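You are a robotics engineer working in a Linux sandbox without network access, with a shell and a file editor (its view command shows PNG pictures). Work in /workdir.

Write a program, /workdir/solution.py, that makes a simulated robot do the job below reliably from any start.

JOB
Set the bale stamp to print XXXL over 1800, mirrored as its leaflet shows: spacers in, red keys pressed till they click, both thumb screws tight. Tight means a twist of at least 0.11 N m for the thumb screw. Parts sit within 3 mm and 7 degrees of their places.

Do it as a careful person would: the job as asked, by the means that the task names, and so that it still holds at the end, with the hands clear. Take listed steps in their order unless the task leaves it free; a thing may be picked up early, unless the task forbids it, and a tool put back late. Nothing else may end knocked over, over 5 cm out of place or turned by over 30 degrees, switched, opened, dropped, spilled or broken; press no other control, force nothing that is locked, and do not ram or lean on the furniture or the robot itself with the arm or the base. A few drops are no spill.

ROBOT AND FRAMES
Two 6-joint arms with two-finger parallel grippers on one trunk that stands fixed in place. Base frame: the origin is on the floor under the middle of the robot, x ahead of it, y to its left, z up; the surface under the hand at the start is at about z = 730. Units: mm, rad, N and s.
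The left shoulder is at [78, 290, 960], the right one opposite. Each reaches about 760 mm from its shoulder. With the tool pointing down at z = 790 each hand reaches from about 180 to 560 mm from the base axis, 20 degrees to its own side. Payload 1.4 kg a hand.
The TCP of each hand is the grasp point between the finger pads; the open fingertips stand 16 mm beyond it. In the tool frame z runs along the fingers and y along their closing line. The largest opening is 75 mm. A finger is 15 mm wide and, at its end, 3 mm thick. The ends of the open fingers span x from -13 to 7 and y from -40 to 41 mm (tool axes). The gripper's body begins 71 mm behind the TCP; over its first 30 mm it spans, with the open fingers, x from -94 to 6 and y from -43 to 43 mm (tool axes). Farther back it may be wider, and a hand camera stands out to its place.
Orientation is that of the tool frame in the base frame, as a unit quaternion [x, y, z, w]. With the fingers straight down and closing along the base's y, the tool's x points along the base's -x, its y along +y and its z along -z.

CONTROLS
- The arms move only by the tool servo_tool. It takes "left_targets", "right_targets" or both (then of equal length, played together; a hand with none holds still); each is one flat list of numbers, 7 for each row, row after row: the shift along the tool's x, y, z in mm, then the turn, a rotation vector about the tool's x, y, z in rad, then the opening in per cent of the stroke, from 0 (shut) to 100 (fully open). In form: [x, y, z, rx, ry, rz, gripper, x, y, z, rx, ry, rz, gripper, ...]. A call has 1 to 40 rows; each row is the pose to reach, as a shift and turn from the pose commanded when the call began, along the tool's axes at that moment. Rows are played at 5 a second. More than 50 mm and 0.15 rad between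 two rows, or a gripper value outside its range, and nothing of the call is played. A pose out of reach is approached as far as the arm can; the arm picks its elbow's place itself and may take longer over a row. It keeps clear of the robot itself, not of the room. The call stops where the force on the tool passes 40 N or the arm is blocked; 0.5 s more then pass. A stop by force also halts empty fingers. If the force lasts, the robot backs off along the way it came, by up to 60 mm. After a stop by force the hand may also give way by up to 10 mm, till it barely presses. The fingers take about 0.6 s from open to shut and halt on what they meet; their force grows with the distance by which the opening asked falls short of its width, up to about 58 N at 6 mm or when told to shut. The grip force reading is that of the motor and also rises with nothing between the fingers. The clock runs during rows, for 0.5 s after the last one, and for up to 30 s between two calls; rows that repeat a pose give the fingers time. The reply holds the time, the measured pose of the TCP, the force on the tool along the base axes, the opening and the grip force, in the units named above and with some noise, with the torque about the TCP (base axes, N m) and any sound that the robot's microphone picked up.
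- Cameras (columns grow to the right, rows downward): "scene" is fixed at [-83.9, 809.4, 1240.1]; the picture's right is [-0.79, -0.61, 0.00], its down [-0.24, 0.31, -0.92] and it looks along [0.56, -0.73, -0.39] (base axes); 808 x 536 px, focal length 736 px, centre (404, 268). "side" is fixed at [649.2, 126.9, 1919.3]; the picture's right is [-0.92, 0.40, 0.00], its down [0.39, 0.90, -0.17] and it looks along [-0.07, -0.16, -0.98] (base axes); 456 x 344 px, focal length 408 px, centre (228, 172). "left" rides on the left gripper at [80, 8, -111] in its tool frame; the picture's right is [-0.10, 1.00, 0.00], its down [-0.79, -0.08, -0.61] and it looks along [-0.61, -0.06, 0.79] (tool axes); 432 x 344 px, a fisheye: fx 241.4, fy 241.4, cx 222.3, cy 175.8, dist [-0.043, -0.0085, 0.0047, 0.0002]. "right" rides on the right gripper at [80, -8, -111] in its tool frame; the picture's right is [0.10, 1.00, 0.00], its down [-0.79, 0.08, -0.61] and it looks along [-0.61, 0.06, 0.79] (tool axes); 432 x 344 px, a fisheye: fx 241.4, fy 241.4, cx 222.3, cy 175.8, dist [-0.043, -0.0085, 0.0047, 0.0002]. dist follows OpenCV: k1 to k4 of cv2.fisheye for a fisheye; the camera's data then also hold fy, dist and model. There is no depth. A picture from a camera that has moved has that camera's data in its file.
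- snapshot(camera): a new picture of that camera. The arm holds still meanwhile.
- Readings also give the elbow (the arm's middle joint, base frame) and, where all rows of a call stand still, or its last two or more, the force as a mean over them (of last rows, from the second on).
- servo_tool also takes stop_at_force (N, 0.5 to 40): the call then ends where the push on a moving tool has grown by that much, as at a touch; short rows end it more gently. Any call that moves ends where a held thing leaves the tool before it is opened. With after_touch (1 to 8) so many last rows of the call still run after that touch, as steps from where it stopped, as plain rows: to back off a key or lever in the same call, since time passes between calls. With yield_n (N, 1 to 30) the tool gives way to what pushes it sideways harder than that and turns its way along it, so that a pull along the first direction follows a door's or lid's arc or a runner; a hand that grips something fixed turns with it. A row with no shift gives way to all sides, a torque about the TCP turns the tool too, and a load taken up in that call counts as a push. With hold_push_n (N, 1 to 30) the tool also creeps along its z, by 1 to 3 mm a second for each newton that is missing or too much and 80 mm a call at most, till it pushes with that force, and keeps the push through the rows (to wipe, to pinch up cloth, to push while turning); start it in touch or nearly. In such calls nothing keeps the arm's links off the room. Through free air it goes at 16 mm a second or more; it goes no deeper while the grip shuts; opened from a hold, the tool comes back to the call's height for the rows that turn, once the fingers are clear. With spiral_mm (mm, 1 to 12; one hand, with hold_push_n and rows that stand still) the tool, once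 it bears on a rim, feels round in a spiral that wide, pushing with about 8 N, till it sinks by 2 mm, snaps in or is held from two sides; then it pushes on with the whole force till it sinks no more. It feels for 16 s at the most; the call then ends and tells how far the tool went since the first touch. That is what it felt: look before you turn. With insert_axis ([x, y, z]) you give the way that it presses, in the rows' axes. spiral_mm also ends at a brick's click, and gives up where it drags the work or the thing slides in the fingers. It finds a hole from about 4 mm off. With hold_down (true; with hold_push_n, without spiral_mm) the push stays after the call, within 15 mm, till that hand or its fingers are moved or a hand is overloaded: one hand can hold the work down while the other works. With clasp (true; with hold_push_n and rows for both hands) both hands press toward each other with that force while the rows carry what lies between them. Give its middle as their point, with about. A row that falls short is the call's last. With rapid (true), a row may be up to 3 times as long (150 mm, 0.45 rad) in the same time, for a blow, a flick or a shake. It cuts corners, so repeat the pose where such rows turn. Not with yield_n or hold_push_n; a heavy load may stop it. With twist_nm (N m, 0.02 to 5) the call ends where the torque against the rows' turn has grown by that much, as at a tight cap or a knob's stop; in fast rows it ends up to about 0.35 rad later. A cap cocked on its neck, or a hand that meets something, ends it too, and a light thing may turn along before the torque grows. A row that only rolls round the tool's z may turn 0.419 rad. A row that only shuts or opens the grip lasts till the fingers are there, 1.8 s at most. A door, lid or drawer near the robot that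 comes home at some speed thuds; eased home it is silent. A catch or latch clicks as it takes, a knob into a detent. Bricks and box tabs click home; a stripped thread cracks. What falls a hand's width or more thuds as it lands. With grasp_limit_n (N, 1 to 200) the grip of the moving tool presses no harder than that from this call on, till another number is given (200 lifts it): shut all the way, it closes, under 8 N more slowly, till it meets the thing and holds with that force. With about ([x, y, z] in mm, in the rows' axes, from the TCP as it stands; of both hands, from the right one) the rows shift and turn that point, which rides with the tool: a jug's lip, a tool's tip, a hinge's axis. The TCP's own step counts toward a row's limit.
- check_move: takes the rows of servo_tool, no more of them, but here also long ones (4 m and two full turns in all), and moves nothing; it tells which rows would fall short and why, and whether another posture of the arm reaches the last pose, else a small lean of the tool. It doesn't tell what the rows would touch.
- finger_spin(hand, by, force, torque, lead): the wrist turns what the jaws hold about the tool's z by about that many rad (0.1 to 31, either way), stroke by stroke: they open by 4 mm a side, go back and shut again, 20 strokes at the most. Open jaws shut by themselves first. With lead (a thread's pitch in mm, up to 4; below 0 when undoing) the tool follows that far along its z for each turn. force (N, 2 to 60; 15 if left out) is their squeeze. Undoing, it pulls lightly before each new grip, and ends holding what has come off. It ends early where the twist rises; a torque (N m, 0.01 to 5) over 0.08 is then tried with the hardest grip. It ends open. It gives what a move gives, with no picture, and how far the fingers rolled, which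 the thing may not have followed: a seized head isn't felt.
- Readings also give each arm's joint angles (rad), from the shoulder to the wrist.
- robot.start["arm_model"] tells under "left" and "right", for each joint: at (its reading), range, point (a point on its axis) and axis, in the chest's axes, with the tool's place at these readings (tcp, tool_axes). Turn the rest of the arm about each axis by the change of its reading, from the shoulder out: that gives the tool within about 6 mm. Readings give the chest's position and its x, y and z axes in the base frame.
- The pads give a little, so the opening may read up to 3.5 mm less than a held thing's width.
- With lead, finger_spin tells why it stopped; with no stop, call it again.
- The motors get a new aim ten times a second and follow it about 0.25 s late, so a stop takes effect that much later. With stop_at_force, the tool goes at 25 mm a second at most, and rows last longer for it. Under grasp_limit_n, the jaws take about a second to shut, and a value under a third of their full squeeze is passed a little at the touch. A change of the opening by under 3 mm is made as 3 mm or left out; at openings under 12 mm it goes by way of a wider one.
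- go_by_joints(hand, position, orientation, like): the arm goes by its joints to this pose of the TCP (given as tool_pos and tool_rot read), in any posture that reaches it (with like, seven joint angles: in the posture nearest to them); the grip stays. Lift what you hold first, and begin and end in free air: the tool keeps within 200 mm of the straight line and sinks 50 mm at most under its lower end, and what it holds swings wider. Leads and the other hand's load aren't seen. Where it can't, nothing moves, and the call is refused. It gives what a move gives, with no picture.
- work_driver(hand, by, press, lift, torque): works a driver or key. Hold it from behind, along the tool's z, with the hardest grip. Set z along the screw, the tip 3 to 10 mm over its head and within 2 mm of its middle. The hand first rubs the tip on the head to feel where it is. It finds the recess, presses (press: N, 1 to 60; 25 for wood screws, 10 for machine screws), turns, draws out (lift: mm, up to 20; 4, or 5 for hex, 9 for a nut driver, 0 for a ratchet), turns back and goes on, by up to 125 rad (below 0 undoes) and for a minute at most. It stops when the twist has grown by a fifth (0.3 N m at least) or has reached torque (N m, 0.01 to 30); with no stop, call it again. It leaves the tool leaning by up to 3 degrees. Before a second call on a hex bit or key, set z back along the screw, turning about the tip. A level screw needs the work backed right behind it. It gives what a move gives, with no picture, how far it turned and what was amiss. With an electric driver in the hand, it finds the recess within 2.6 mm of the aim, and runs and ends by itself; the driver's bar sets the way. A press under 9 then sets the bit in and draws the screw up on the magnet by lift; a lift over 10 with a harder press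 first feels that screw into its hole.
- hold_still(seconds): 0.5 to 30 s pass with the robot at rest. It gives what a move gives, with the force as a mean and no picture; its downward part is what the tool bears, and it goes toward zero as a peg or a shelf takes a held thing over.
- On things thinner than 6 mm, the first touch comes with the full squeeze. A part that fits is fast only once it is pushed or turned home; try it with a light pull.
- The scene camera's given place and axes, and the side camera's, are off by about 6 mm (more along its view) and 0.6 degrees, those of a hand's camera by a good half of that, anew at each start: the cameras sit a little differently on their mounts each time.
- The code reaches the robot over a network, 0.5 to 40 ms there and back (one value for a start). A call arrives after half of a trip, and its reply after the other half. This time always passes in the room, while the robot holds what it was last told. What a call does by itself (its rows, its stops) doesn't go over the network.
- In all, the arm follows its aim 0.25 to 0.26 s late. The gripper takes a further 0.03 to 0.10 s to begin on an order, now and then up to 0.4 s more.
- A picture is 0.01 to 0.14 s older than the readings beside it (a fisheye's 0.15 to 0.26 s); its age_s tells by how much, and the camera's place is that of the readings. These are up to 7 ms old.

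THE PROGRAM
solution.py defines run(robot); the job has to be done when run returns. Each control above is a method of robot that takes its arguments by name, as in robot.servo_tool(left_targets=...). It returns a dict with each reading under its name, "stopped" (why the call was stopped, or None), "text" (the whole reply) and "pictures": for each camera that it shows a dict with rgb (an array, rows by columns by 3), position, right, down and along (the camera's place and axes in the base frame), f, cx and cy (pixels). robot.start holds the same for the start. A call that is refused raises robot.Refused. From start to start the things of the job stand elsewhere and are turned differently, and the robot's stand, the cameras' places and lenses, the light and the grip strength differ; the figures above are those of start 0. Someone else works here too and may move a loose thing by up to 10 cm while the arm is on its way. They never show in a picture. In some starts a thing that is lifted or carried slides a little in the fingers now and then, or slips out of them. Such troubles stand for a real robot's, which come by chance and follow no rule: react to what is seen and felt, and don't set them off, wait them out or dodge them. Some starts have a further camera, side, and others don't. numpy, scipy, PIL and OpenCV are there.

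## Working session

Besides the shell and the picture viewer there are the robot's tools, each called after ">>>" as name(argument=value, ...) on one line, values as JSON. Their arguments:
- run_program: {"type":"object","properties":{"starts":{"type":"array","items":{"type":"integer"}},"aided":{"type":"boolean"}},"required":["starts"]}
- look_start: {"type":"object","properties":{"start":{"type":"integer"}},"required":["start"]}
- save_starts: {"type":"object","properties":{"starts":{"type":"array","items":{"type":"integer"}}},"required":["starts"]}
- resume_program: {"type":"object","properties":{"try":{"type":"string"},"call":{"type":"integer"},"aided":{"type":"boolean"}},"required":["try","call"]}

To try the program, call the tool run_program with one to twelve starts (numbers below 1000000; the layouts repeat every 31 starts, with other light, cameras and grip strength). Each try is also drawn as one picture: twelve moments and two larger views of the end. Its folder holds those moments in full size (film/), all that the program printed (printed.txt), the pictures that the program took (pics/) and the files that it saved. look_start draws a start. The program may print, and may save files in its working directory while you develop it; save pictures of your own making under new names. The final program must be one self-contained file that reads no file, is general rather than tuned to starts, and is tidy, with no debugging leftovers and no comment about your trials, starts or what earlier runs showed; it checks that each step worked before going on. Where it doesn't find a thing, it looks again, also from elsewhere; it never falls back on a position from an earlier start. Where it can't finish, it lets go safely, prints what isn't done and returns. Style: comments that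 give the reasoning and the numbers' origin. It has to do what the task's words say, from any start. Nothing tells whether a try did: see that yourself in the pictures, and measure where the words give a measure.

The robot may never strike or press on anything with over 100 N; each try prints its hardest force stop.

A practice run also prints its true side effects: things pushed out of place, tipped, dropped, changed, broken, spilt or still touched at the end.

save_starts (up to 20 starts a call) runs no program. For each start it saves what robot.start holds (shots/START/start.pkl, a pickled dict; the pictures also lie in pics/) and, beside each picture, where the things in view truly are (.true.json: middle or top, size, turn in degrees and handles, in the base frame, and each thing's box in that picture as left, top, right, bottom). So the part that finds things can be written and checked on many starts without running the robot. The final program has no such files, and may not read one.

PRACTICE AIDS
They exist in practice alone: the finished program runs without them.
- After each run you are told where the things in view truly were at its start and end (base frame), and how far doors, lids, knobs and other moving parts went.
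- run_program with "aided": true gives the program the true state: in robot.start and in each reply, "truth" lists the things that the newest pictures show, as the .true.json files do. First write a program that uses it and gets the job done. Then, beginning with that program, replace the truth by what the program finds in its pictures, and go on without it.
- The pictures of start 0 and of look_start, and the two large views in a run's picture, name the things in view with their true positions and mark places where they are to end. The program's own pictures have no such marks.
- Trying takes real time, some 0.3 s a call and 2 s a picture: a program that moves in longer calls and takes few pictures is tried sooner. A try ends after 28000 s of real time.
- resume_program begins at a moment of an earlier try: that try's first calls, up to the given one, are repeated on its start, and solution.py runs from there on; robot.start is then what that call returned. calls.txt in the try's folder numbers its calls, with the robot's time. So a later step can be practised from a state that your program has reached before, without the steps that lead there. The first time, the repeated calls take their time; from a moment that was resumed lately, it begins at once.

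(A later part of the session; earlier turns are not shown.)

```bash
cd /workdir; cat src/h_bench.py src/x_dev.py
```

```text
# ======================================================================================
# Looking and getting about
# ======================================================================================

HEADINGS = np.arange(24) * 15 * DEG
TRAVEL_Z = 75.0  # a carried part then passes 10 mm over a screw that stands in the holder
STOCK = {"wood": 12, "slate": 2, "red": 2, "brass": 2}
BYSTANDERS = ("7", "M", "stand")  # no part of the job; they stay where they are
CONVINCING = 0.45  # true parts rate 0.5 to 0.75; pieces of other things rate less
GLIMPSED = 0.38  # the same for a single view, in which the fingers may hide some edges


class Bench:
    """The robot's two arms and all that they have seen."""

    def __init__(self, robot):
        self.robot = robot
        views = [View(p) for name, p in robot.start["pictures"].items() if name != "side"]
        self.board, _ = find_board(views, 740)
        self.arms = [Arm(robot, hand, self.board) for hand in SIDE]
        self.arms[1].other, self.arms[0].other = self.arms
        self.holder, self.parts, self.working = None, [], None
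        self.fixed = HeightMap().add(*BOARD_BOX)
        self.pictures = 0
        self.tours = 0
        self.stale = True  # whether things may lie otherwise than self.parts says

    # ---- What is in the way ----

    def lying(self, *without):
        return [part for part in self.parts
                if part not in without and all(part is not arm.part for arm in self.arms)]

    def slab(self):
        arm = self.working or self.arms[0]
        return arm.base(arm.errors) @ SLAB[0], SLAB[1]

    def boxes(self, *without, holder=True):
        """Boxes around all that can hide a part or be in a hand's way."""
        boxes = [BOARD_BOX, self.slab()] + [part.box for part in self.lying(*without)]
        return boxes + (holder_boxes(self.holder) if holder and self.holder is not None else [])

    def obstacles(self, *without, holder=True):
        heights = self.fixed.copy()
        for box in self.boxes(*without, holder=holder):
            heights.add(*box)
        return heights

    def bare_heights(self):
        return functools.reduce(lambda heights, box: heights.add(*box), self.boxes(), HeightMap())

    # ---- Getting about ----

    def way(self, arm, T):
        """Joint readings for a way up, across and down to T, as low as is clear of things."""
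        if not arm.exact:
            if arm.tool[2, 3] < TRAVEL_Z - 10:
                arm.move(raised(arm.tool, TRAVEL_Z - arm.tool[2, 3]))
            arm.synchronise()
        start, points, heights = arm.tool, hand_points(arm.hand, arm.opening, 6), self.obstacles()
        if arm.part:
            points = np.vstack([points, apply(arm.held, CORNERS * (arm.part.shape.size + 6))])
        for level in TRAVEL_Z + np.array([0, 35, 70, 105]):
            A, B = (raised(P, max(level - P[2, 3], 0)) for P in (start, T))
            across = arm.swing(A, B)
            if heights.headroom(np.array([arm.tool_at(q) for q in across]), points).min() > 0:
                break
        return arm.line(start, A, 15) + across + (arm.line(B, T) if B[2, 3] > T[2, 3] else [])

    def park(self, arm):
        """Takes the hand up and out to its own side."""
        arm.local = np.eye(4)
        arm.play(self.way(arm, inv(self.board) @ tool_pose([340, -380 * SIDE[arm.hand], 900], 0)))

    def go(self, arm, T, **options):
        """Takes the tool to a pose in free air, with the other arm out of its way."""
        if self.working is not arm:
            self.park(arm.other)
            self.working = arm
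        arm.local = np.eye(4)
        for _ in range(3):
            if norm(arm.land(T, way=self.way(arm, raised(T, 12)), **options)) < 8 and arm.exact:
                return
        raise Trouble(f"the {arm.hand} hand did not get to its place")

    # ---- Looking ----

    def locate(self, view, holder_mm):
        """Finds where the view was taken from and where it shows the holder."""
        view.C, spread = view.arm.expected_camera(view.q)
        holder = fit_camera(view, spread, self.holder, holder_mm, self.boxes(holder=False))
        view.arm.learn(view)
        if view.holder_share > 0.4:
            self.put_holder(holder)
        if holder is not None:
            # The holder's metal has the hue of slate; against it, only darkness tells.
            metal = np.any([view.outline(apply(T, CORNERS * size)) for T, size in holder_boxes(self.holder)], 0)
            view.materials["slate"] = np.minimum(view.materials["slate"],
                                                 1 - grown(metal, 2) * ramp(view.grey, 100, 135))

    def put_holder(self, holder):
        for part in self.parts:
            if part.seat is not None:
                part.T = holder @ inv(self.holder) @ part.T
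        self.holder = holder

    def look(self, arm, holder_mm=2.0):
        """A located view from the arm's camera. Notes if a loose part is gone from its place."""
        view = View(self.robot.snapshot(camera=arm.hand)["pictures"][arm.hand])
        view.arm, view.q, view.opening, view.number = arm, arm.q, arm.width, self.pictures
        self.pictures += 1
        view.free &= ~grown(gripper_mask(view, arm.mount(), arm.width), 2 if arm.sightings else 9)
        beside_fingers = view.free
        if arm.part:
            view.free = view.free & ~grown(view.outline(apply(arm.held, arm.part.shape.corners), arm.mount()), 4)
        self.locate(view, holder_mm)
        for part in self.lying():
            inside = apply(part.T, part.shape.corners[:24] * 0.6)
            if (part.seat is None and norm(view.C[:3, 3] - part.place) < 350
                    and view.sees(inside, self.boxes(part)).all()):
                own, bare, glare = (sample(image, view.project(inside)).mean() for image in (
                    view.materials[part.shape.material], view.materials["bare"], view.glare))
                self.stale |= own < 0.2 and bare - glare > 0.6
                if own < 0.2 and bare - glare > 0.6: say("gone?", part.kind, part.place, own, bare)  # DEV
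        view.free = beside_fingers
        return view

    def viewpoint(self, target, rate, distances, aside=(0.0, -0.6, 0.6), arms=None):
        """The arm and the pose that show the target clear of the fingers and rate best.

        rate takes the camera's places, the headings and the tilts of all candidates."""
        heights, best = self.obstacles(), (-np.inf, None, None)
        turns = list(itertools.product(HEADINGS, np.array([-25, -10, 0, 12, 25, 40, 55]) * DEG))
        heading, tilt = np.array(turns).T[..., None]
        sights = np.array([unit(np.array([-0.28, a, 1])) * d for a in aside for d in distances])
        for arm in arms or self.arms:
            camera = arm.mount()[:3, 3]
            poses = np.repeat([[tool_pose(target, *turn)] for turn in turns], len(sights), 1)
            poses[..., :3, 3] -= np.einsum("tsij,sj->tsi", poses[..., :3, :3], camera + sights)
            eyes = poses[..., :3, :3] @ camera + poses[..., :3, 3]
            score = rate(eyes, heading, tilt) - 0.1 * (arm is not self.working)
            usable = ((np.minimum(arm.ease(poses), arm.ease(raised(poses, 20))) > 0) & (poses[..., 2, 3] > 55)
                      & (ray_box(target, eyes - target, *self.slab()) > 1))
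            poses, score = poses[usable], score[usable]
            score[heights.headroom(poses, hand_points(arm.hand, STROKE, 8)) < 10] = -np.inf
            if len(score) and score.max() > best[0]:
                best = (score.max(), arm, poses[score.argmax()])
        return best[1:]

    def close_up(self, target, direction, heading=None):
        """A list with a near view of the target from about that direction; empty if there is none."""
        def rate(eyes, headings, _):
            turned = 0 if heading is None else np.abs(wrapped(headings - heading, np.pi))
            return unit(eyes - target) @ unit(direction) - norm(eyes - target, axis=-1) / 600 - 0.2 * turned

        arm, T = self.viewpoint(target, rate, (150, 175, 200, 230, 270))
        if arm is None:
            return []
        self.go(arm, T, opening=STROKE)
        return [self.look(arm)]

    def tour(self):
        """Views of the whole board and its margin, each spot from several sides, and from
        other sides than on the last tour."""
        views, flip = [], (-1) ** self.tours
        self.tours += 1
        for arm in sorted(self.arms, key=lambda arm: arm is not self.working):
            s, own = SIDE[arm.hand], []
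            for x, y, turn in ((85, 0, 0), (85, 150, 45), (250, 150, -30), (250, 0, 60),
                               (250, -150, -45), (85, -150, 30)):
                target = np.array([s * x, y, 0.0])
                _, T = self.viewpoint(
                    target, lambda eyes, heading, tilt: -norm(eyes - target, axis=-1) / 150
                    - np.abs(wrapped(heading - (90 + s * flip * turn) * DEG)) - 1.5 * np.abs(tilt),
                    (280, 330, 380), [0], [arm])
                if T is None:
                    continue
                self.go(arm, T, opening=STROKE)
                own.append(self.look(arm))
                if len(arm.sightings) in (1, 5):
                    arm.fingers = match_fingers(arm.hand, own)
            views += own
        return views

    # ---- Taking stock ----

    def survey(self):
        """Finds the holder and all parts afresh; what is known of parts that stayed put is kept."""
        views = self.tour()
        holder = find_holder(views)
        if holder is None:
            raise Trouble("the holder was not found")
        self.put_holder(holder)
        # The first views were located before the arm was calibrated, so all are done again.
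        for holder_mm in (4, 1):
            for view in views:
                self.locate(view, holder_mm)
        for part in [part for part in self.parts if not self.still_there(part, views)]:
            self.forget(part)
        found = self.find_parts(views)
        if any(map(self.missing, STOCK)):
            # Look again from other sides, and from close by at the likeliest spots.
            views += self.tour()
            for _, place in itertools.islice(self.unexplained(views), 2):
                views += self.close_up(place, UP)
            found += self.find_parts(views)
        self.stale = False
        for part in sorted(found, key=lambda part: part.place[0] * -SIDE[self.working.hand]):
            self.study(part, best_views(views, part.place, self.boxes(part)))

    def after(self, part):
        """The blocks that follow a seated one in its row."""
        ways = [(other, (other.place - part.place) @ self.holder[:3, :3]) for other in self.parts]
        return [other for other, (x, y, _) in ways
                if None not in (part.seat, other.seat) and not other.shape.round and x < 0 and abs(y) < 5]

    def forget(self, lost):
        """Drops a part from the list. The blocks after it in its row will have to come out."""
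        for part in self.after(lost):
            part.seat = None
        self.parts.remove(lost)

    def missing(self, material):
        return STOCK[material] - sum(part.shape.material == material for part in self.parts)

    def on_holder(self, place):
        return min(box_distance(place * [1, 1, 0], *box) for box in holder_boxes(self.holder)) < 5

    def unexplained(self, views):
        """Yields the material and the place of each blob that may be a missing part.

        Clear blobs on the board come first, and the search ends when the stock is complete:
        things beyond the board's margin may look much like a part."""
        for _, material, place in find_blobs(views, self.boxes(), self.holder):
            if self.missing(material) and all(box_distance(place, *part.box) > 2 for part in self.parts):
                yield material, place

    def find_parts(self, views):
        """Adds the parts that the views show besides the known ones, and returns them."""
        found = []
        for material, place in self.unexplained(views):
            part = self.explain(views, material, place)
            if part and all(box_distance(part.place, *other.box) > 4 for other in self.parts):
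                self.parts.append(part)
                found.append(part)
        self.fixed = clutter(views, [part.box for part in self.parts] + holder_boxes(self.holder))
        return found

    def still_there(self, part, views):
        boxes = self.boxes(part)
        if part.fast or any(other.fast for other in self.after(part)):
            return True
        if part.seat is not None:
            top = apply(part.T, part.shape.size * (CORNERS * [0.6, 0.6, 0] + UP / 2))
            share, count = shares(views, top, boxes)
            if share[part.shape.material].mean() < 0.6: say("still", part.kind, share[part.shape.material].mean(), count.mean())  # DEV
            return share[part.shape.material].mean() > 0.25 or count.mean() < 0.5
        T, score = part.refitted(best_views(views, part.place, boxes), boxes, SLIDING / 2)
        turn = 0 if part.shape.round else gap(part.T, T)[5]
        return score > CONVINCING and norm(gap(part.T, T)[:3]) < 3.5 and abs(turn) < 10 * DEG

    def explain(self, views, material, place):
        """The part that a blob stands for, or None."""
        boxes = self.boxes()
        views = best_views(views, place, boxes)
        if not views:
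            return None
        around = place + np.vstack([circle((0, 0, 0), radius, 12) for radius in (3, 7, 14)])
        ground = self.bare_heights().at(around)
        levels = {*np.round(ground[:24]), *[PLATE_TOP] * bool(self.on_holder(place))}
        part = fit_blob(views, material, place, levels, boxes)
        if np.ptp(ground) > 1 or self.on_holder(place):
            part = max(part, fit_leaning(views, material, place, boxes), key=lambda part: part.score)
        # Around a piece of some larger thing, the same material goes on. So it seems to do
        # around a spacer on the holder, but only from the sides where the metal is in shade.
        spill = []
        for view in views:
            outline = view.outline(apply(part.T, part.shape.corners))
            spill.append(view.materials[material][grown(outline, 5) & ~grown(outline, 2)].mean())
        part.score -= 0.3 * (min(spill) if self.on_holder(place) else np.median(spill))
        if part.kind in ("spacer", "key"):
            part.T = likeliest_top(part)
        return part if part.score > CONVINCING else None

    def study(self, part, views):
        """Looks at a type from more sides until its sign is read, or none is left to look at."""
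        boxes, tried = self.boxes(part), []
        while part.kind in ("wide", "narrow") and (faces := read_sign(part, views, boxes)):
            away = unit(off_board(part.place))
            untried = [(correlation > 0.65, face[:3, 2] @ (away + 0.3 * UP), face)
                       for fineness, correlation, face in faces
                       if (fineness < 0.6 or correlation > 0.65) and all(face[:3, 2] @ t < 0.7 for t in tried)]
            if not untried:
                # The sign must be on a face that could not be seen, or else underneath.
                fineness, _, face = min(faces, key=lambda f: f[0] - 0.1 * f[2][:3, 2] @ away)
                R = face[:3, :3] if fineness < 0.35 else max(faces, key=lambda f: f[2][2, 2])[2][:3, :3] @ rx(np.pi)
                turn = max(TURNS[TURNS[:, 0, 0] != 0] if part.kind == "narrow" else TURNS,
                           key=lambda turn: part.T[:3, :3] @ turn[:, 2] @ R[:, 2])
                part.T = resting(part.shape, part.T[:3, :3] @ turn, part.place, part.foot)
                return
            tried.append(max(untried, key=lambda face: face[:2])[2][:3, 2])
            views = views + self.close_up(part.place, tried[-1] + 0.8 * UP)
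            part.T, part.score = part.refitted(views, boxes)
        if part.kind == "0" and part.doubtful and part.T[2, 2] > 0.9:
            stretches = []
            # One view measures the stretch to about 0.06 mm.
            while len(stretches) < 2 or (abs(sum(stretches)) < 0.25 and len(stretches) < 6):
                views = self.close_up(part.place, UP, len(stretches) * 75 * DEG)
                part.T, part.score = part.refitted(views, boxes, SLIDING / 2)
                stretches.append(sum(ring_stretch(view, part.T) for view in views))
            say("ring", np.array(stretches))  # DEV
            part.T, part.doubtful = part.T @ pose(R=rz((sum(stretches) < 0) * np.pi / 2)), False


import pickle,time,traceback
np.set_printoptions(precision=2,suppress=True,linewidth=200)
LOG=[];OUT=open('out.txt','w')
SH={'figure eight type':'8','figure nought type':'0','figure one type':'1','figure seven type':'7','letter l type':'L','letter m type':'M','letter x type':'X','locking key':'key','spacer block':'spacer','thumb screw':'screw'}
def say(*a):
    print(*a,file=OUT,flush=True)
    if a[0] in('TROUBLE','undone'): print(len(LOG),*a)
class S: calls=0
class Spy:
    def __init__(s,r): s.r=r
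    def __getattr__(s,k): return getattr(s.r,k)
    def snapshot(s,camera):
        S.calls+=1;S.last=s.r.snapshot(camera=camera);return S.last
    def go_by_joints(s,**k):
        S.calls+=1;return s.r.go_by_joints(**k)
    def servo_tool(s,**k):
        S.calls+=1;r=s.r.servo_tool(**k)
        if r['stopped'] or r.get('heard'): say('EVENT',r['time_s'],r['stopped'],r.get('heard'))
        return r
def rep(A,tag):
    r=A.reply;h=A.hand
    say(' ',tag,h[0],r['time_s'],'at',A.tool[:3,3],'F',r[h+'_contact_force'],'M',r[h+'_ft_torque'],'w',A.width)
def peek(B,A):
    r=B.robot.snapshot(camera=A.hand)
    if not r.get('truth'): return
    s=[t for t in r['truth'] if t['name']=='thumb screw'];W=pose(np.round(B.board[:3,3]/5)*5,rz(np.round(yaw_of(B.board)/(45*DEG))*45*DEG))
    if s: say('    peek',(A.tool@A.held)[:3,3],[(t['centre'],t['tilt']) for t in s if t['centre'][2]>762])
_look=Bench.look
def look(B,A,*a,**k):
    S.B=B;C=A.expected_camera(A.q)[0];v=_look(B,A,*a,**k);tag=[f.name for f in traceback.extract_stack()[:-1] if not f.name.startswith(('look','close_up'))][-1]
    LOG.append(dict(cam=A.hand,pic=S.last['pictures'][A.hand],q=A.q,width=A.width,truth=S.last.get('truth'),C=v.C,H=B.holder,tag=tag,mount=A.mount(),tool=A.tool,W=B.board,
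        held=(A.part.kind,A.held.copy()) if A.part else None,parts=[(p.kind,p.T.copy(),p.seat) for p in B.lying()],slab=B.slab()))
    say('  look',v.number,A.hand[0],tag,gap(C@inv(A.mount()),v.C@inv(A.mount()))[:3],'%.2f %.2f'%(v.board_share,v.holder_share),None if B.holder is None else gap(np.eye(4),B.holder)[[0,1,5]]*[1,1,1/DEG],'STALE'*int(B.stale and tag!='tour'))
    return v
Bench.look=look
_land=Arm.land
def land(A,T,height=12.0,way=None,free=True,**k):
    off=_land(A,T,height,way,free,**k);tag=[f.name for f in traceback.extract_stack()[:-1] if f.name!='go'][-1]
    if norm(off)>3: say('    land',A.hand[0],tag,'h%.0f'%height,'off',off.round(1),'lag',(1e3*(A.q-A.goal-A.lead)).round().astype(int),A.reply[A.hand+'_contact_force'],A.q)
    return off
Arm.land=land
_survey=Bench.survey
def survey(B):
    _survey(B);say('survey',' '.join('%s%s(%.0f,%.0f)%.2f'%(p.kind,'' if p.T[2,2]>.9 else '^',*p.place[:2],p.score) for p in B.parts if p.seat is None),'seated',sorted(p.seat for p in B.parts if p.seat is not None))
Bench.survey=survey
import copy,os
_step=Job.step;STATES=[]
def step(B):
    for A in B.arms: A.reply={k:v for k,v in A.reply.items() if k!='pictures'}
    STATES.append((S.calls,copy.deepcopy(B.__dict__,{id(B.robot):0,id(B.fixed):B.fixed})));say('step at call',S.calls);return _step(B)
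Job.step=step
def plain(o):
    if isinstance(o,(Arm,Part,HeightMap)): return ('@',type(o).__name__,plain(o.__dict__))
    if isinstance(o,dict): return {k:plain(v) for k,v in o.items() if k!='other'}
    if isinstance(o,list): return [plain(v) for v in o]
    return o
def revive(o,robot):
    if isinstance(o,tuple) and len(o)==3 and isinstance(o[0],str) and o[0]=='@':
        x=object.__new__(globals()[o[1]]);x.__dict__=revive(o[2],robot);return x
    if isinstance(o,dict): return {k:robot if k=='robot' else revive(v,robot) for k,v in o.items()}
    if isinstance(o,list): return [revive(v,robot) for v in o]
    return o
def resume(run,call):
    def init(B,robot):
        B.__dict__=revive(dict(pickle.load(open(f'/workdir/runs/{run}/states.pkl','rb')))[call],robot);S.calls=call
        B.arms[1].other,B.arms[0].other=B.arms
        if B.working: B.working=[A for A in B.arms if A.hand==B.working.hand][0]
        for A in B.arms:
            if A.part: A.part=min(B.parts,key=lambda p:norm(p.T-A.part.T))
    Job.__init__=init
_run=run
def run(robot):
    t0=time.time()
    try: _run(Spy(robot))
    finally: pickle.dump([(c,plain(d)) for c,d in STATES],open('states.pkl','wb'));pickle.dump(LOG,open('log.pkl','wb'));print(round(time.time()-t0),round(time.process_time()))
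def trace(names,z=62):
    _play=Arm.play
    def play(A,*a,**k):
        r=_play(A,*a,**k)
        if A.tool[2,3]<z and hasattr(S,'B'):
            s=A.robot.snapshot(camera=A.hand);h=[t for t in s['truth'] if 'holder' in t['name']]
            if h:
                H=pose(np.array(h[0]['centre'])*[1,1,0]+[0,0,740],rz(h[0]['yaw']*DEG))
                say('   T',traceback.extract_stack()[-2].name,(inv(S.B.holder)@A.tool)[:3,3].round(1),A.reply[A.hand+'_contact_force'],A.width,[(SH[t['name']],apply(inv(H),t['centre']).round(1).tolist(),t['tilt']) for t in s['truth'] if SH.get(t['name']) in names and t['centre'][2]>754])
        return r
    Arm.play=play
def steps(n):
    global _run
    def _run(robot):
        job=Job(robot)
        for _ in range(n):
            try: job.step()
            except Trouble as t: say('TROUBLE',t);job.stale=True
```

```bash
cd /workdir; cat src/i_plan.py; cat lg.sh ed.py ov.py tru.py; ls
```

```text
# ======================================================================================
# Planning the grips. A part goes into the holder in one transfer if some grip suits both
# ends. Otherwise it is put down on the way: to turn it, to pass it to the other hand, or
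# to roll it onto another face by picking it up at one tilt and putting it down at another.
# ======================================================================================

PINCH = np.array([1.0, 0.0, 11.5])  # the middle of the pads' last 10 mm, in the tool frame
# Beyond these tilts the fingers' heel, or the camera, is lower than the fingertips.
TILTS = np.array([-36, -25, -12, 0, 12, 25, 38, 50]) * DEG
SETTING_HEIGHT = WALL_TOP - PLATE_TOP + 1.5  # fingertips this far up a block clear the walls
OFF_MIDDLE = (0, -3, 3.5, -6, 6.5)  # how far ahead of a part's middle the pads may pinch it
QUARTER_TURNED = np.array([[np.argmax((TURNS * (rz(-k * np.pi / 2) @ R)).sum((1, 2))) for R in TURNS]
                           for k in range(4)])

Slot = collections.namedtuple("Slot", "kind T")
Grip = collections.namedtuple("Grip", "cost arm tool opening width")
Transfer = collections.namedtuple("Transfer", "cost grip goal final")  # goal: the part's pose


def pinching(point, heading, tilt):
    """The tool's pose with its pinch over the point and its fingertips down to the point's level."""
    dip = 5 * np.cos(tilt) + 6 * abs(np.sin(tilt))
    return tool_pose(point + dip * UP, heading, tilt) @ pose(-PINCH)


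PINCHINGS = np.array([[pinching(np.zeros(3), heading, tilt) for tilt in TILTS] for heading in HEADINGS])


def awkwardness(arm, poses):
    """The cost of working at each pose, in transfers; infinite if it or its approach is out of reach."""
    ease = np.minimum(arm.ease(poses), arm.ease(raised(poses, 50)))
    return np.where(ease > 0, 0.3 * ramp(ease, 0.25, 0) + 0.6 * (1 + poses[..., 2, 2]), np.inf)


def twins(kind):
    """The turns about its z that leave a part of that kind looking the same."""
    count = {"L": 1, "1": 1, "wide": 4, "narrow": 4, "screw": len(HEADINGS)}.get(kind, 2)
    return np.array([pose(R=rz(2 * np.pi * k / count)) for k in range(count)])


def grips(arms, part, heights):
    """All the ways to take hold of the part that are in reach and touch nothing else."""
    shape, R = part.shape, part.T[:3, :3]
    body = apply(part.T, shape.corners[:24])  # all of a block, or the head of a screw
    middle, foot = body.mean(0), apply(part.T, shape.corners)[:, 2].min()
    if not shape.round:
        axis = R[:, np.argmin(np.abs(R[2]))]
        skews = np.abs(wrapped(HEADINGS, np.pi / 2))
    elif abs(R[2, 2]) < 0.95:
        axis, skews = R[:, 2], np.abs(wrapped(HEADINGS, np.pi)) * 3
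    else:
        axis, skews = R[:, 0], 0 * HEADINGS
    tools, costs = [], []
    for height, ahead in itertools.product((2.5, 5, 8, SETTING_HEIGHT, 15, 19), OFF_MIDDLE):
        bite = body[:, 2].max() - foot - height
        if bite > 2.4:
            tool = pose([*middle[:2], foot + height], rz(np.arctan2(axis[1], axis[0]))) @ PINCHINGS
            tool[..., :3, 3] += ahead * np.cross(tool[..., :3, 1], UP)
            off_middle = norm(tool[..., :3, :] @ np.r_[PINCH, 1] - middle, axis=-1)
            # A grip on two corners holds too, but the part may twist in it: a last resort.
            cost = off_middle / (8 if shape.round else 40) + (0.9 * (skews > 0.1) + skews)[:, None]
            cost += 2 * ramp(bite, 6, 4)
            tools.append(tool[skews < 0.8].reshape(-1, 4, 4))
            costs.append(cost[skews < 0.8].ravel())
    tools, costs = np.vstack(tools), np.concatenate(costs)
    widths = np.round(np.ptp(tools[:, :3, 1] @ body.T, axis=1))
    found = []
    for arm, width in itertools.product(arms, np.unique(widths)):
        cost = costs + awkwardness(arm, tools)
        left = np.nonzero((widths == width) & np.isfinite(cost))[0]
        for play, spare, risk in ((5, 4, 0), (4, 1.5, 0.2), (2.2, 0.3, 0.7)):
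            clear = heights.headroom(tools[left], hand_points(arm.hand, width + 2 * play, spare)) > 1
            found += [Grip(cost[i] + risk, arm, tools[i], width + 2 * play, width) for i in left[clear]]
            left = left[~clear]
    return found


def overhang(kind, tools):
    """How far short of its neighbour in the row a block stops because the fingers get there
    first, for the tool's poses in the block's frame. All blocks are about 22 mm high."""
    width, _, height = SHAPES[kind].size
    edges = np.array([(x, 0, z, 1) for z in np.arange(TIP_Z, -10, -1.0)
                      for x in (6.8, np.interp(-z, -FINGER[:, 0], FINGER[:, 1]))]).T
    below = tools[..., 2, :] @ edges < 22 - height / 2
    return np.where(below, tools[..., 0, :] @ edges - width / 2, 0).max(-1).clip(0)


def setting_costs(arm, slot, tools, heights):
    """The cost of setting a part into its slot with the tool at each of the poses."""
    cost, own = awkwardness(arm, tools), inv(slot.T) @ tools
    if slot.kind == "screw":
        cost[np.abs(own[..., 2, 1]) > 0.05] = np.inf
    else:
        # The pads must hold a block by its depth: that lines it up with the channel.
        cost[np.abs(own[..., 1, 1]) < 0.998] = np.inf
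        # Pressed down, the soft wrist buckles and the fingertips stray away from under it.
        # That had better be toward the rest of the row.
        cost += 0.7 * np.maximum(-own[..., 0, :3] @ unit(WRIST_TO_TCP), 0)
        cost += (0.5 if slot.kind == "key" else 0.05) * overhang(slot.kind, own)
    usable = np.isfinite(cost)
    room = heights.headroom(tools[usable], hand_points(arm.hand, 32, 1.5))
    cost[usable] += np.where(room > 0.7, (0.4 if slot.kind == "key" else 0.1) * ramp(room, 3.5, 1), np.inf)
    return cost


def parking_costs(arms, heights, keep_off):
    """Free spots on the board, and the cost of each grip there, by arm, spot, heading and tilt."""
    spots = level_points(np.arange(-280, 281, 35), np.arange(-125, 126, 25)).reshape(-1, 3)
    around = spots[:, None] + np.vstack([circle((0, 0, 0), r, 20) for r in (0, 10, 20, 30)])
    spots = spots[np.maximum(heights.at(around), keep_off.at(around)).max(1) < 1]
    tools = np.array([pose(spot + 8 * UP) @ PINCHINGS for spot in spots])
    costs = np.array([awkwardness(arm, tools) for arm in arms])
    for arm, cost in zip(arms, costs):
        usable = np.isfinite(cost)
        clear = heights.headroom(tools[usable], hand_points(arm.hand, 34, 5)) > 2
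        cost[usable] += np.where(clear, 0, np.inf)
    return spots, costs


def costs_to_go(arms, kind, slot, parking, heights):
    """What it still costs to set a part that is put down, by spot, the hand's heading, and
    the part's turn (one of TURNS) relative to that heading. Found by value iteration."""
    shape = SHAPES[kind]
    upright, axis_across = TURNS[:, 2, 2] == 1, TURNS[:, 1, 2] != 0
    held = np.full((len(arms), len(TILTS), len(TURNS)), np.inf)
    for (a, arm), j, ahead in itertools.product(enumerate(arms), np.nonzero(upright)[0], OFF_MIDDLE):
        own = pose(R=TURNS[j].T) @ pose([ahead, 0, 15 - shape.size[2] / 2]) @ PINCHINGS[0]
        tools = (slot.T @ twins(kind))[:, None] @ own
        held[a, :, j] = np.minimum(held[a, :, j], setting_costs(arm, slot, tools, heights).min(0))
    for _ in range(5):
        pick = (parking[..., None] + held[:, None, None]).min((0, 3)) + 9 * shape.round * axis_across
        to_go = 1 + np.min([np.roll(pick, -6 * k, 1)[..., QUARTER_TURNED[k]] for k in range(4)], 0)
        if shape.round:
            to_go[..., upright] += 1.5  # a screw that is stood on its tip may topple
        put = (parking[..., None] + to_go[:, :, None]).min((1, 2))
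        for t, u, quarter in itertools.product(range(len(TILTS)), range(len(TILTS)), (-1, 0, 1)):
            rolled = [np.argmax((TURNS * (ry(quarter * np.pi / 2) @ R)).sum((1, 2))) for R in TURNS]
            slant = slant_cost(TILTS[t] - TILTS[u] - quarter * np.pi / 2)
            held[:, t] = np.minimum(held[:, t], put[:, u, rolled] + slant)
    return np.minimum(to_go, 9)


def slant_cost(angle):
    """The cost of letting go of a part at a slant; from up to 20 degrees it drops onto its face."""
    return np.where(np.abs(angle) < 20 * DEG, 0.5 * (angle / (20 * DEG)) ** 2, np.inf)


def plan_transfer(arms, part, slot, heights, keep_off=None):
    """The best next transfer of the part toward its slot, or None if it cannot be gripped.

    With a keep_off map the part is only to be put aside, somewhere off that map's heights."""
    options, best = grips(arms, part, heights), Transfer(np.inf, None, None, False)
    goals = slot.T @ twins(part.kind)
    for arm in arms if keep_off is None else []:
        own = [grip for grip in options if grip.arm is arm]
        if own:
            tools = goals[:, None] @ (inv(part.T) @ [grip.tool for grip in own])
            cost = setting_costs(arm, slot, tools, heights) + [grip.cost for grip in own]
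            k, i = np.unravel_index(cost.argmin(), cost.shape)
            if cost[k, i] < best.cost:
                best = Transfer(cost[k, i], own[i], goals[k], True)
    if options and best.cost > 1.2:
        spots, parking = parking_costs(arms, heights, keep_off or heights)
        to_go = costs_to_go(arms, part.kind, slot, parking, heights)
        to_go += norm(spots - part.place, axis=1)[:, None, None] / 2000
        best = best_detour(arms, part, options, spots, parking, to_go, heights, best)
    return best if best.grip else None


def best_detour(arms, part, options, spots, parking, to_go, heights, best):
    """The transfer to a parking spot that beats the best one so far, else that one."""
    @functools.cache
    def put_down(a, t, skew, j):
        cost = parking[a, :, :, t] + np.roll(to_go[..., j], -skew, 1)
        return cost.min(), *np.unravel_index(cost.argmin(), cost.shape)

    skewed = np.array([rz(skew * HEADINGS[1]) @ TURNS for skew in range(6)])
    for grip in sorted(options, key=lambda grip: grip.cost):
        held = inv(grip.tool) @ part.T
        if part.shape.round:
            held = squared(held)
        for t in range(len(TILTS)) if grip.cost + to_go.min() < best.cost else []:
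            traces = (skewed * (PINCHINGS[0, t] @ held)[:3, :3]).sum((2, 3))
            skew, j = np.unravel_index(traces.argmax(), traces.shape)
            cost, s, h = put_down(arms.index(grip.arm), t, skew, j)
            cost += grip.cost + slant_cost(np.arccos(min((traces.max() - 1) / 2, 1)))
            if cost < best.cost:
                goal = resting(part.shape, (PINCHINGS[h, t] @ held)[:3, :3], spots[s], 0)
                if heights.headroom(goal @ inv(held), hand_points(grip.arm.hand, grip.opening, 2)) > 1.5:
                    best = Transfer(cost, grip, goal @ inv(held) @ inv(grip.tool) @ part.T, False)
    return best


def between_pads(part, held, width):
    """The part's pose in the hand once the pads have centred it and squared it up, from its
    pose before and the width that they hold; None if the part cannot be that wide."""
    held, size = pose(held[:3, 3] * [1, 0, 1], held[:3, :3]), part.shape.size
    if part.kind == "spacer" and abs(held[1, 0]) < 0.5 and abs(size[np.abs(held[1, :3]).argmax()] - width) > 0.55:
        held = held @ pose(R=rx(np.pi / 2))  # its height and its depth, 1 mm apart, were mixed up
    leeway = 2.5 if part.kind in ("wide", "narrow") else 1.5
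    faces = [k for k in range(3) if abs(held[1, k]) > 0.55 and abs(size[k] - width) < leeway]
    if faces and not part.shape.round:
        normal = max((held[:3, k] * np.sign(held[1, k]) for k in faces), key=lambda normal: normal[1])
        axis = np.cross(normal, [0, 1, 0])
        return nudged(held, np.r_[0, 0, 0, unit(axis) * np.arcsin(norm(axis))])
    return held if abs(np.ptp(apply(held, part.shape.corners[:24])[:, 1]) - width) < 3 else None


def squared(held):
    """A round part's pose in the hand, spun so that its y lies along the closing line."""
    return held @ pose(R=rz(np.arctan2(-held[1, 0], held[1, 1])))


#!/bin/bash
# lg.sh run from to : the log between two looks, without tours
awk -v a=$2 -v b=$3 '/^  look /{n=$2} n>=a&&n<=b' runs/$1/out.txt | grep -v ' tour \|^still\|^survey' | sed -E 's/ M \[[^]]*\]//; s/  +/ /g; s/\[ /[/g; s/(\.[0-9])[0-9]\]/\1]/g' | cut -c1-${4:-130}
def sub(p,a,b,n=1):
    p='/workdir/src/'+p+'.py';s=open(p).read();assert a in s,(p,a);assert n!=1 or s.count(a)==1,(p,a,s.count(a));open(p,'w').write(s.replace(a,b))
def between(p,a,b,new):
    """replaces from the start of a up to (not including) b"""
    p='/workdir/src/'+p+'.py';s=open(p).read();i=s.index(a);j=s.index(b,i+1) if b else len(s);open(p,'w').write(s[:i]+new+s[j:])
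from dev import *
# ov.py run cols scale crop idx... : views with the believed holder and parts drawn in
run=sys.argv[1];V=load(run);cols=int(sys.argv[2]);s=float(sys.argv[3]);x0,y0,x1,y1=eval(sys.argv[4]);o=[]
for k in sys.argv[5:]:
    v=V[int(k)];l=v.l;im=big(l['pic']['rgb'][y0:y1,x0:x1]*1.15,s);label(im,k+' '+l['tag'])
    P=lambda p:v.project(p)-[x0,y0]
    if l['H'] is not None: dots(im,P(apply(l['H'],np.vstack([PLATE_OUTLINE,WALL_EDGES]).mean(1))),s,(255,255,0),.7)
    for kind,T,seat in l['parts']: dots(im,P(apply(T,SHAPES[kind].corners)),s,(0,255,0),1)
    if l['held']: dots(im,P(apply(l['tool']@l['held'][1],SHAPES[l['held'][0]].corners)),s,(255,0,255),1)
    o.append(im)
show(o,cols)
from dev import *
run=sys.argv[1];L=pickle.load(open(f'runs/{run}/log.pkl','rb'));W=BOARDS[int(run.split('start')[1])%31]
for k in sys.argv[3:]:
    l=L[int(k)];print(k,l['tag'],[(SH[t['name']],apply(inv(W),t['centre']).round().tolist(),t['yaw'],t['tilt']) for t in l['truth'] if SH.get(t['name']) in sys.argv[2].split(',')])
boards.pkl
cal20.pkl
cal22.pkl
dev.py
dry.py
ed.py
fit0.pkl
fit0.py
fit1.py
fit2.py
glyphs.pkl
inhand.py
kin0.py
lg.sh
lint.py
lv.py
mk.sh
mont.py
out.txt
ov.py
pics
plansim.py
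resurvey.py
rows.py
runs
shots
solution.py
src
start0
t1.py
t10.py
t11.py
t12.py
t13.py
t14.py
t15.py
t16.py
t17.py
t18.py
t19.py
t2.py
t20.py
t21.py
t22.py
t3.py
t4.py
t5.py
t6.py
t7.py
t8.py
t9.py
tr.py
tru.py
v
```

```bash
cd /workdir; cat dev.py; ./lg.sh 022_start17 20 82 150 | head -150
```

```text
import os
os.environ['OMP_NUM_THREADS']='1';os.environ['OPENBLAS_NUM_THREADS']='1'
import glob,pickle,json,time,sys
for _f in sorted(glob.glob('/workdir/src/[a-w]_*.py')): exec(compile(open(_f).read(),_f,'exec'))
np.set_printoptions(precision=2,suppress=True,linewidth=200)
def start(s): return pickle.load(open(f'/workdir/shots/{s}/start.pkl','rb'))
def show(ims,cols,name='a'):
    h=max(i.shape[0] for i in ims);w=max(i.shape[1] for i in ims)
    M=np.zeros((h*((len(ims)+cols-1)//cols),w*cols,3),np.uint8)
    for j,i in enumerate(ims):
        i=np.clip(i,0,255).astype(np.uint8)
        if i.ndim==2:i=np.dstack([i]*3)
        M[j//cols*h:,j%cols*w:][:i.shape[0],:i.shape[1]]=i
    cv2.imwrite(f'/workdir/v/{name}.png',M[...,::-1])
def big(rgb,s): return cv2.resize(np.clip(rgb,0,255).astype(np.uint8),None,fx=s,fy=s,interpolation=cv2.INTER_CUBIC)
def dots(im,px,s,c=(255,0,0),r=1):
    for p in np.reshape(px,(-1,2)): cv2.circle(im,tuple(int(v) for v in np.round(((p+.5)*s-.5)*16)),int(r*16),c,-1,16,4)
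def label(im,t,p=(2,10),c=(255,255,0),sz=.4): cv2.putText(im,str(t),(int(p[0]),int(p[1])),0,sz,c,1,16)
SH={'figure eight type':'8','figure nought type':'0','figure one type':'1','figure seven type':'7','letter l type':'L','letter m type':'M','letter x type':'X','locking key':'key','spacer block':'spacer','thumb screw':'screw'}
BOARDS=pickle.load(open('/workdir/boards.pkl','rb'))
def load(run):
    L=pickle.load(open(sorted(glob.glob(f'/workdir/runs/{run}'))[-1]+'/log.pkl','rb'));o=[]
    for k,l in enumerate(L):
        v=View(l['pic']);v.C=l['C'];v.l=l;v.n=k;v.opening=l['width'];v.free&=~grown(gripper_mask(v,l['mount'],l['width']),3);o.append(v)
    return o
def truths(views,s):
    W=BOARDS[s%31];d={}
    for v in views:
        for t in v.l['truth'] or []:
            if t['name'] in SH:
                p=apply(inv(W),t['centre'])
                for k in list(d):
                    if norm(d[k]['p']-p)<8: del d[k]
                d[t['name'],tuple(p.round())]=dict(kind=SH[t['name']],p=p,yaw=t['yaw']*DEG-yaw_of(W),tilt=t['tilt'],size=t['size'],n=v.n,ft=t['foot_top_z'])
    return list(d.values())
 look 20 l study [1.65 0.84 0.1] 0.78 0.58 [-0.33 60.23 0.0] 
 look 21 l study [0.65 0.45 0.0] 0.83 0.88 [-0.32 60.06 -0.0] 
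ring [0.18 0.1 ]
 look 22 l study [1.17 -0.25 0.0] 0.86 0.00 [-0.32 60.06 -0.0] 
 look 23 l study [0.8 -0.17 -0.4] 0.85 0.91 [-0.83 59.94 -0.0] 
 look 24 l study [-0.33 -0.07 0.3] 0.75 0.00 [-0.83 59.94 -0.0] 
ring [0.01 0.18 0.2]
 look 25 l study [0.13 0.92 1.4] 0.79 0.44 [-2.24 59.69 0.4] 
step at call 58
transfer spacer [-46.9 29.39 9.0] [-0.99 0.04 0.1] left 4.93 False tilt 38 [0. -25. 9.7] [-0.96 0.26 0.1]
 look 26 l take [0.08 -0.37 0.8] 0.81 0.78 [-0.54 59.81 -0.0] 
refit [0.51 0.89 0. -0. -0. -0.0] 0.22
TROUBLE the spacer is not where it was
step at call 60
 look 51 l survey [0.72 1.57 -0.3] 0.87 0.00 [-0.14 59.95 -0.2] STALE
 look 52 l survey [0.7 1.5 0.2] 0.79 0.83 [-0.88 60.23 0.4] STALE
 look 53 l study [0.79 0.19 0.3] 0.85 0.23 [-0.88 60.23 0.4] 
 look 54 l study [-0.76 -0.27 0.4] 0.87 0.64 [-0.16 59.83 -0.1] 
 look 55 l study [-0.35 0.1 1.2 ] 0.69 0.72 [-2.2 59.31 0.1] 
 look 56 l study [0.42 0.71 1.0] 0.75 0.00 [-2.2 59.31 0.1] 
step at call 123
drag [30. -30. 0. 0. 0. 0.] []
 look 57 l drag [0.43 -0.61 0.0] 0.81 0.80 [-0.63 60.2 -0.0] 
 shut l 440.8 at [20.77 31.86 27.7] F [2.6, -2.2, 6.4] w 39.7
 dragged l 444.5 at [43.75 4.52 28.9] F [3.4, 0.5, -1.4] w 39.7
 look 58 l drag [-0.29 -0.04 0.4] 0.75 0.81 [19.76 35.26 -0.9] 
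step at call 134
transfer X [-298.11 5.21 12. ] [0. 0. 1.] left 0.29 True tilt 12 [65.21 62.53 20. ] [0. 0. 1.]
 look 59 l take [0.61 0.59 0.9] 0.81 0.74 [18.69 34.83 -0.7] 
refit [0.7 -0.17 0. 0. 0. 0.0] 0.64
 shut l 463.3 at [-298.49 4.55 32.9] F [1.3, 0.4, 4.6] w 20.9
 look 60 l carry [0.09 -0.63 -0.0] 0.83 0.73 [19.86 35.25 -0.8] 
in hand [0.75 0.50 0.5]
 in [-7.23 -0.48 3.2] l 472.9 at [56.51 62.14 43.6] F [-0.4, -0.1, 0.1] w 20.9
 slid [2.13 -1.33 2.1 ] 3 0.0 l 474.6 at [65.86 61.29 42.4] F [-2.6, 2.0, 0.5] w 20.9
 down [0.63 -1.16 -0.6] l 475.8 at [64.45 61.54 39.7] F [-1.4, 0.6, 3.3] w 20.9
 look 61 l set_block [0.21 -0.6 -0.1] 0.80 0.73 [19.47 35.34 -0.7] 
stands X 0.91
step at call 147
transfer X [-246.82 -15.73 12. ] [0. 0. 1.] left 0.29 True tilt 12 [44.84 63. 20. ] [0. 0. 1.]
 look 62 l take [0.43 -0.08 0.0] 0.81 0.85 [19.35 35.52 -0.5] 
refit [0.52 -0.1 0. 0. 0. 0.0] 0.68
 shut l 493.7 at [-244.95 -17.23 32.4 ] F [-1.3, 0.3, 2.2] w 20.9
 look 63 l carry [-0.63 -0.01 -0.2] 0.83 0.77 [19.68 35.29 -0.9] 
in hand [-0.75 0.57 0.5]
 in [-7.03 0.17 2.7] l 503.3 at [37.08 63.16 43.6] F [-0.5, -0.9, 0.8] w 20.9
 slid [1.63 -0.8 2.1] 3 0.0 l 505.1 at [45.74 62.07 43.1 ] F [-1.1, 1.8, 0.4] w 20.9
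 down [0.84 -1.01 -0.9] l 506.2 at [44.93 61.93 39.9] F [0.7, -0.1, 6.0] w 20.9
 look 64 l set_block [0.37 -0.56 -0.4] 0.83 0.74 [19.65 35.34 -0.8 ] 
stands X 0.92
step at call 160
transfer wide [-51.81 146.63 11. ] [0. 0. 1.] left 1.10 False tilt 0 [-35. 125. 11.] [0. 0. 1.]
 look 65 l take [1.1 -0.29 0.4] 0.75 0.78 [19.91 35.03 -0.8] 
refit [0.66 -0.45 0. 0. 0. 0.0] 0.67
 shut l 523.4 at [-50.33 146.23 22.4] F [0.7, -1.0, 3.1] w 21.1
 look 66 l carry [-1.01 -0.09 -0.3] 0.72 0.50 [20.27 35.31 -0.8] 
in hand [0.25 0.47 0.5]
 down l 537.4 at [-36.05 125.8 24.2] F [-0.5, 0.0, 0.4] w 21.1
 look 67 l put_down [0.05 0.19 0.1] 0.74 0.55 [20.31 35.38 -0.8] 
put [0.62 0.4 0. -0. 0. 0.0] 0.68
step at call 172
transfer X [-34.89 125.97 12. ] [0. -0. 1.] left 0.29 True tilt 12 [25.7 63.31 20. ] [0. 0. 1.]
 look 68 l take [0.28 -0.37 0.2] 0.80 0.67 [20.28 35.4 -0.7] 
refit [0.1 -0.04 0. 0. -0. -0.0] 0.71
 shut l 552.5 at [-33.91 125.29 34.4] F [1.7, -0.7, 4.5] w 20.8
 look 69 l carry [-0.46 -0.2 0.2 ] 0.81 0.77 [19.76 35.3 -0.9] 
in hand [-0.50 0.47 0.5]
 in [-7.14 0.05 2.2] l 564.3 at [17.38 63.34 45.1 ] F [-0.6, -0.2, 0.1] w 20.8
 slid [2.45 -0.9 1.7] 3 0.0 l 566.0 at [26.95 62.27 44.5] F [-2.7, 2.1, 0.6] w 20.8
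 down [0.96 -0.72 -0.6] l 567.2 at [25.48 62.51 42.1] F [1.1, -0.3, 7.2] w 20.8
 look 70 l set_block [-0.53 -0.04 -0.1] 0.84 0.74 [19.66 35.36 -0.9] 
stands X 0.91
step at call 185
transfer L [-351.78 -66.8 1. ] [-1. 0. 0.] left 1.68 False tilt -25 [-280. -75. 14.4] [0.18 0.18 0.9]
 look 71 l take [-1.27 0.91 -0.1] 0.82 0.00 [19.66 35.36 -0.9] 
refit [-0.13 0.08 0. -0. -0. 0. ] 0.64
 shut l 589.1 at [-357.3 -68.02 11.5] F [-0.3, 0.1, 0.2] w 17.1
 look 72 l carry [0.81 -0.47 0.9] 0.86 0.52 [17.29 33.06 -0.0] 
in hand [0.00 0.60 0.6]
 down l 601.9 at [-286.3 -81.81 22.8] F [-0.3, 0.7, 2.1] w 17.1
 look 73 l put_down [0.45 -0.81 0.2] 0.86 0.62 [16.44 33.28 -0.2] 
put [-1.98 -1.68 0. 0. -0. 0.0] 0.66
step at call 198
transfer L [-282.13 -77.31 12. ] [0. 0. 1.] left 0.29 True tilt 12 [2.55 61.34 20. ] [0. 0. 1.]
 look 74 l take [-0.2 0.36 0.3] 0.75 0.09 [16.44 33.28 -0.2] 
refit [-1.41 -0.63 0. -0. 0. -0.0] 0.60
 shut l 621.0 at [-281.56 -77.55 33.0] F [-1.0, 0.1, 1.8] w 21.1
 look 75 l carry [0.45 -0.25 0.4] 0.84 0.85 [19.76 35.23 -0.8] 
in hand [-0.25 0.45 0.4]
 in [-6.93 0.11 2.6] l 631.7 at [-1.78 63.65 43.8] F [-0.6, 0.9, 1.5] w 20.9
 slid [2.55 -1.71 1.6] 3 0.0 l 633.5 at [7.89 61.84 42.8] F [-1.2, 1.7, 1.1] w 20.9
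 down [0.87 -1.05 -0.3] l 634.6 at [6.2 62.49 40.8] F [-2.1, 1.3, 4.7] w 20.8
 look 76 l set_block [0.28 -0.26 -0.1] 0.83 0.80 [19.78 35.24 -0.9] 
stands L 0.88
step at call 211
transfer 1 [-227.9 -150.19 12. ] [0. 0. 1.] left 0.30 True tilt 12 [66.83 6.49 20. ] [0. 0. 1.]
 look 77 l take [0.35 -0.65 -0.0] 0.76 0.09 [19.78 35.24 -0.9] 
refit [0.18 0.03 0. 0. 0. 0.0] 0.67
 shut l 655.6 at [-223.23 -151.36 32.5] F [0.3, -0.3, 5.3] w 21.0
EVENT 660.0 stopped in row 19 (left hand): the held thing left the tool; the commanded pose is now the measured one None
TROUBLE a part slipped out of the fingers
step at call 217
gone? 1 [-227.73 -150.16 12. ] 0.0 1.0
gone? 1 [-227.73 -150.16 12. ] 0.0 1.0
```

```bash
cd /workdir; grep '^survey\|TROUBLE\|^transfer\|^drag' runs/022_start17/out.txt | cut -c1-420; ./lg.sh 022_start17 160 175 190 | head -40; ls runs/022_start17; tail -30 runs/022_start17/printed.txt
```

```text
survey 0(-126,88)0.73 M(-64,-50)0.73 X(-298,5)0.71 0(-275,109)0.75 7(-127,-115)0.71 wide(-52,147)0.66 X(-247,-16)0.68 1(-228,-150)0.69 spacer(241,-149)0.63 screw(49,-84)0.74 screw(126,177)0.76 stand(245,100)0.76 stand(245,20)0.76 L^(-352,-67)0.68 narrow^(-59,141)0.29 spacer^(-47,29)0.55 key^(89,-179)0.67 key^(177,-194)0.68 seated []
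transfer spacer [-46.9   29.39   9.08] [-0.99  0.04  0.12] left 4.93 False tilt 38 [  0.  -25.    9.7] [-0.96  0.26  0.12]
TROUBLE the spacer is not where it was
survey 0(-126,88)0.73 M(-64,-50)0.73 X(-298,5)0.71 0(-275,109)0.75 7(-127,-115)0.71 wide(-52,147)0.66 X(-247,-16)0.68 1(-228,-150)0.69 spacer(241,-149)0.63 screw(49,-84)0.74 screw(126,177)0.76 stand(245,100)0.76 stand(245,20)0.76 L^(-352,-67)0.68 key^(87,-180)0.47 wide^(-177,-195)0.64 spacer^(34,-193)0.47 key^(178,-193)0.62 seated []
drag [ 30. -30.   0.   0.   0.   0.] []
transfer X [-298.11    5.21   12.  ] [0. 0. 1.] left 0.29 True tilt 12 [65.21 62.53 20.  ] [0. 0. 1.]
transfer X [-246.82  -15.73   12.  ] [0. 0. 1.] left 0.29 True tilt 12 [44.84 63.   20.  ] [0. 0. 1.]
transfer wide [-51.81 146.63  11.  ] [0. 0. 1.] left 1.10 False tilt 0 [-35. 125.  11.] [0. 0. 1.]
transfer X [-34.89 125.97  12.  ] [ 0. -0.  1.] left 0.29 True tilt 12 [25.7  63.31 20.  ] [0. 0. 1.]
transfer L [-351.78  -66.8     1.  ] [-1.  0.  0.] left 1.68 False tilt -25 [-280.    -75.     14.44] [0.18 0.18 0.97]
transfer L [-282.13  -77.31   12.  ] [0. 0. 1.] left 0.29 True tilt 12 [ 2.55 61.34 20.  ] [0. 0. 1.]
transfer 1 [-227.9  -150.19   12.  ] [0. 0. 1.] left 0.30 True tilt 12 [66.83  6.49 20.  ] [0. 0. 1.]
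TROUBLE a part slipped out of the fingers
survey 0(-126,88)0.73 M(-64,-50)0.73 0(-275,109)0.75 7(-127,-115)0.71 spacer(241,-149)0.63 screw(49,-84)0.74 screw(126,177)0.76 stand(245,100)0.76 stand(245,20)0.76 1^(-129,-70)0.75 key^(89,-181)0.49 wide^(-176,-195)0.62 spacer^(33,-193)0.45 key^(178,-193)0.63 seated [0, 1, 2, 3]
transfer 1 [-128.76  -69.77    7.5 ] [-0.04 -1.   -0.  ] left 2.36 False tilt 0 [-140.   -50.     7.5] [-1. -0. -0.]
transfer 1 [-140.23  -50.42    7.5 ] [-1.   -0.02  0.  ] left 1.55 False tilt -36 [ -0.   -50.    12.49] [0.05 0.05 1.  ]
survey 0(-126,88)0.73 M(-64,-50)0.73 0(-275,109)0.75 7(-127,-115)0.71 spacer(241,-149)0.63 screw(126,177)0.76 stand(245,100)0.76 stand(245,20)0.76 1(-0,-51)0.62 screw^(111,-139)0.68 key^(86,-180)0.50 wide^(-177,-195)0.64 spacer^(33,-193)0.46 key^(177,-193)0.64 seated [0, 1, 2, 3]
transfer 1 [ -0.41 -50.69  12.  ] [0. 0. 1.] right 0.19 True tilt 0 [65.24  7.12 20.  ] [0. 0. 1.]
TROUBLE the 8 cannot be gripped where it lies
survey 0(-126,88)0.73 M(-64,-50)0.73 0(-275,109)0.75 7(-127,-115)0.71 spacer(241,-149)0.63 screw(126,177)0.76 stand(245,100)0.76 stand(245,20)0.76 screw^(111,-139)0.68 key^(86,-180)0.50 wide^(-177,-195)0.64 spacer^(33,-193)0.46 key^(177,-193)0.64 seated [0, 1, 2, 3, 4]
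transfer wide [-176.59 -195.1     1.  ] [ 0.  0. -1.] left 3.03 False tilt -36 [-245.   -125.     11.74] [-0.96  0.26 -0.07]
TROUBLE the left hand did not get to its place
TROUBLE the left hand did not get to its place
TROUBLE the left hand did not get to its place
TROUBLE the left hand did not get to its place
 look 160 l carry [-0.44 -0.67 0.7] 0.83 0.00 [19.89 35.03 -0.9] 
in hand [-1.25 0.42 0.6]
 down l 1339.6 at [-230.44 -130.61 27.4] F [-0.9, -2.0, 6.1] w 20.8
 look 161 l put_down [0.38 -0.65 0.5 ] 0.77 0.00 [19.89 35.03 -0.9] 
put [-5.47 3.03 0. -0. 0. 0.0] 0.68
 land l close_up h12 off [-14.9 -36. 82. ] lag [13 -276 -108 408 435 1807] [0.9, -1.4, 0.6] [0.33 -0.15 2.45 0.96 2.16 0.5]
 land l close_up h12 off [42.4 -61.8 95.1] lag [162 -204 -251 860 267 3262] [0.1, -1.1, -0.3] [0.48 -0.07 2.31 1.41 1.99 2.0]
 land l close_up h12 off [7.1 -70.2 63.4] lag [10 -243 -85 666 337 3094] [-0.1, -1.2, 0.4] [0.33 -0.11 2.48 1.22 2.06 1.8]
TROUBLE the left hand did not get to its place
step at call 427
TROUBLE the left hand did not get to its place
step at call 431
TROUBLE the left hand did not get to its place
step at call 434
TROUBLE the left hand did not get to its place
undone [5, 6, 7, 8, 9, 10, 11, 12, 13]
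calls.txt
film
film.png
log.pkl
out.txt
pics
printed.txt
solution.py
states.pkl
27 TROUBLE the spacer is not where it was
78 TROUBLE a part slipped out of the fingers
147 TROUBLE the 8 cannot be gripped where it lies
162 TROUBLE the left hand did not get to its place
162 TROUBLE the left hand did not get to its place
162 TROUBLE the left hand did not get to its place
162 TROUBLE the left hand did not get to its place
162 undone [5, 6, 7, 8, 9, 10, 11, 12, 13]
1190 236
```

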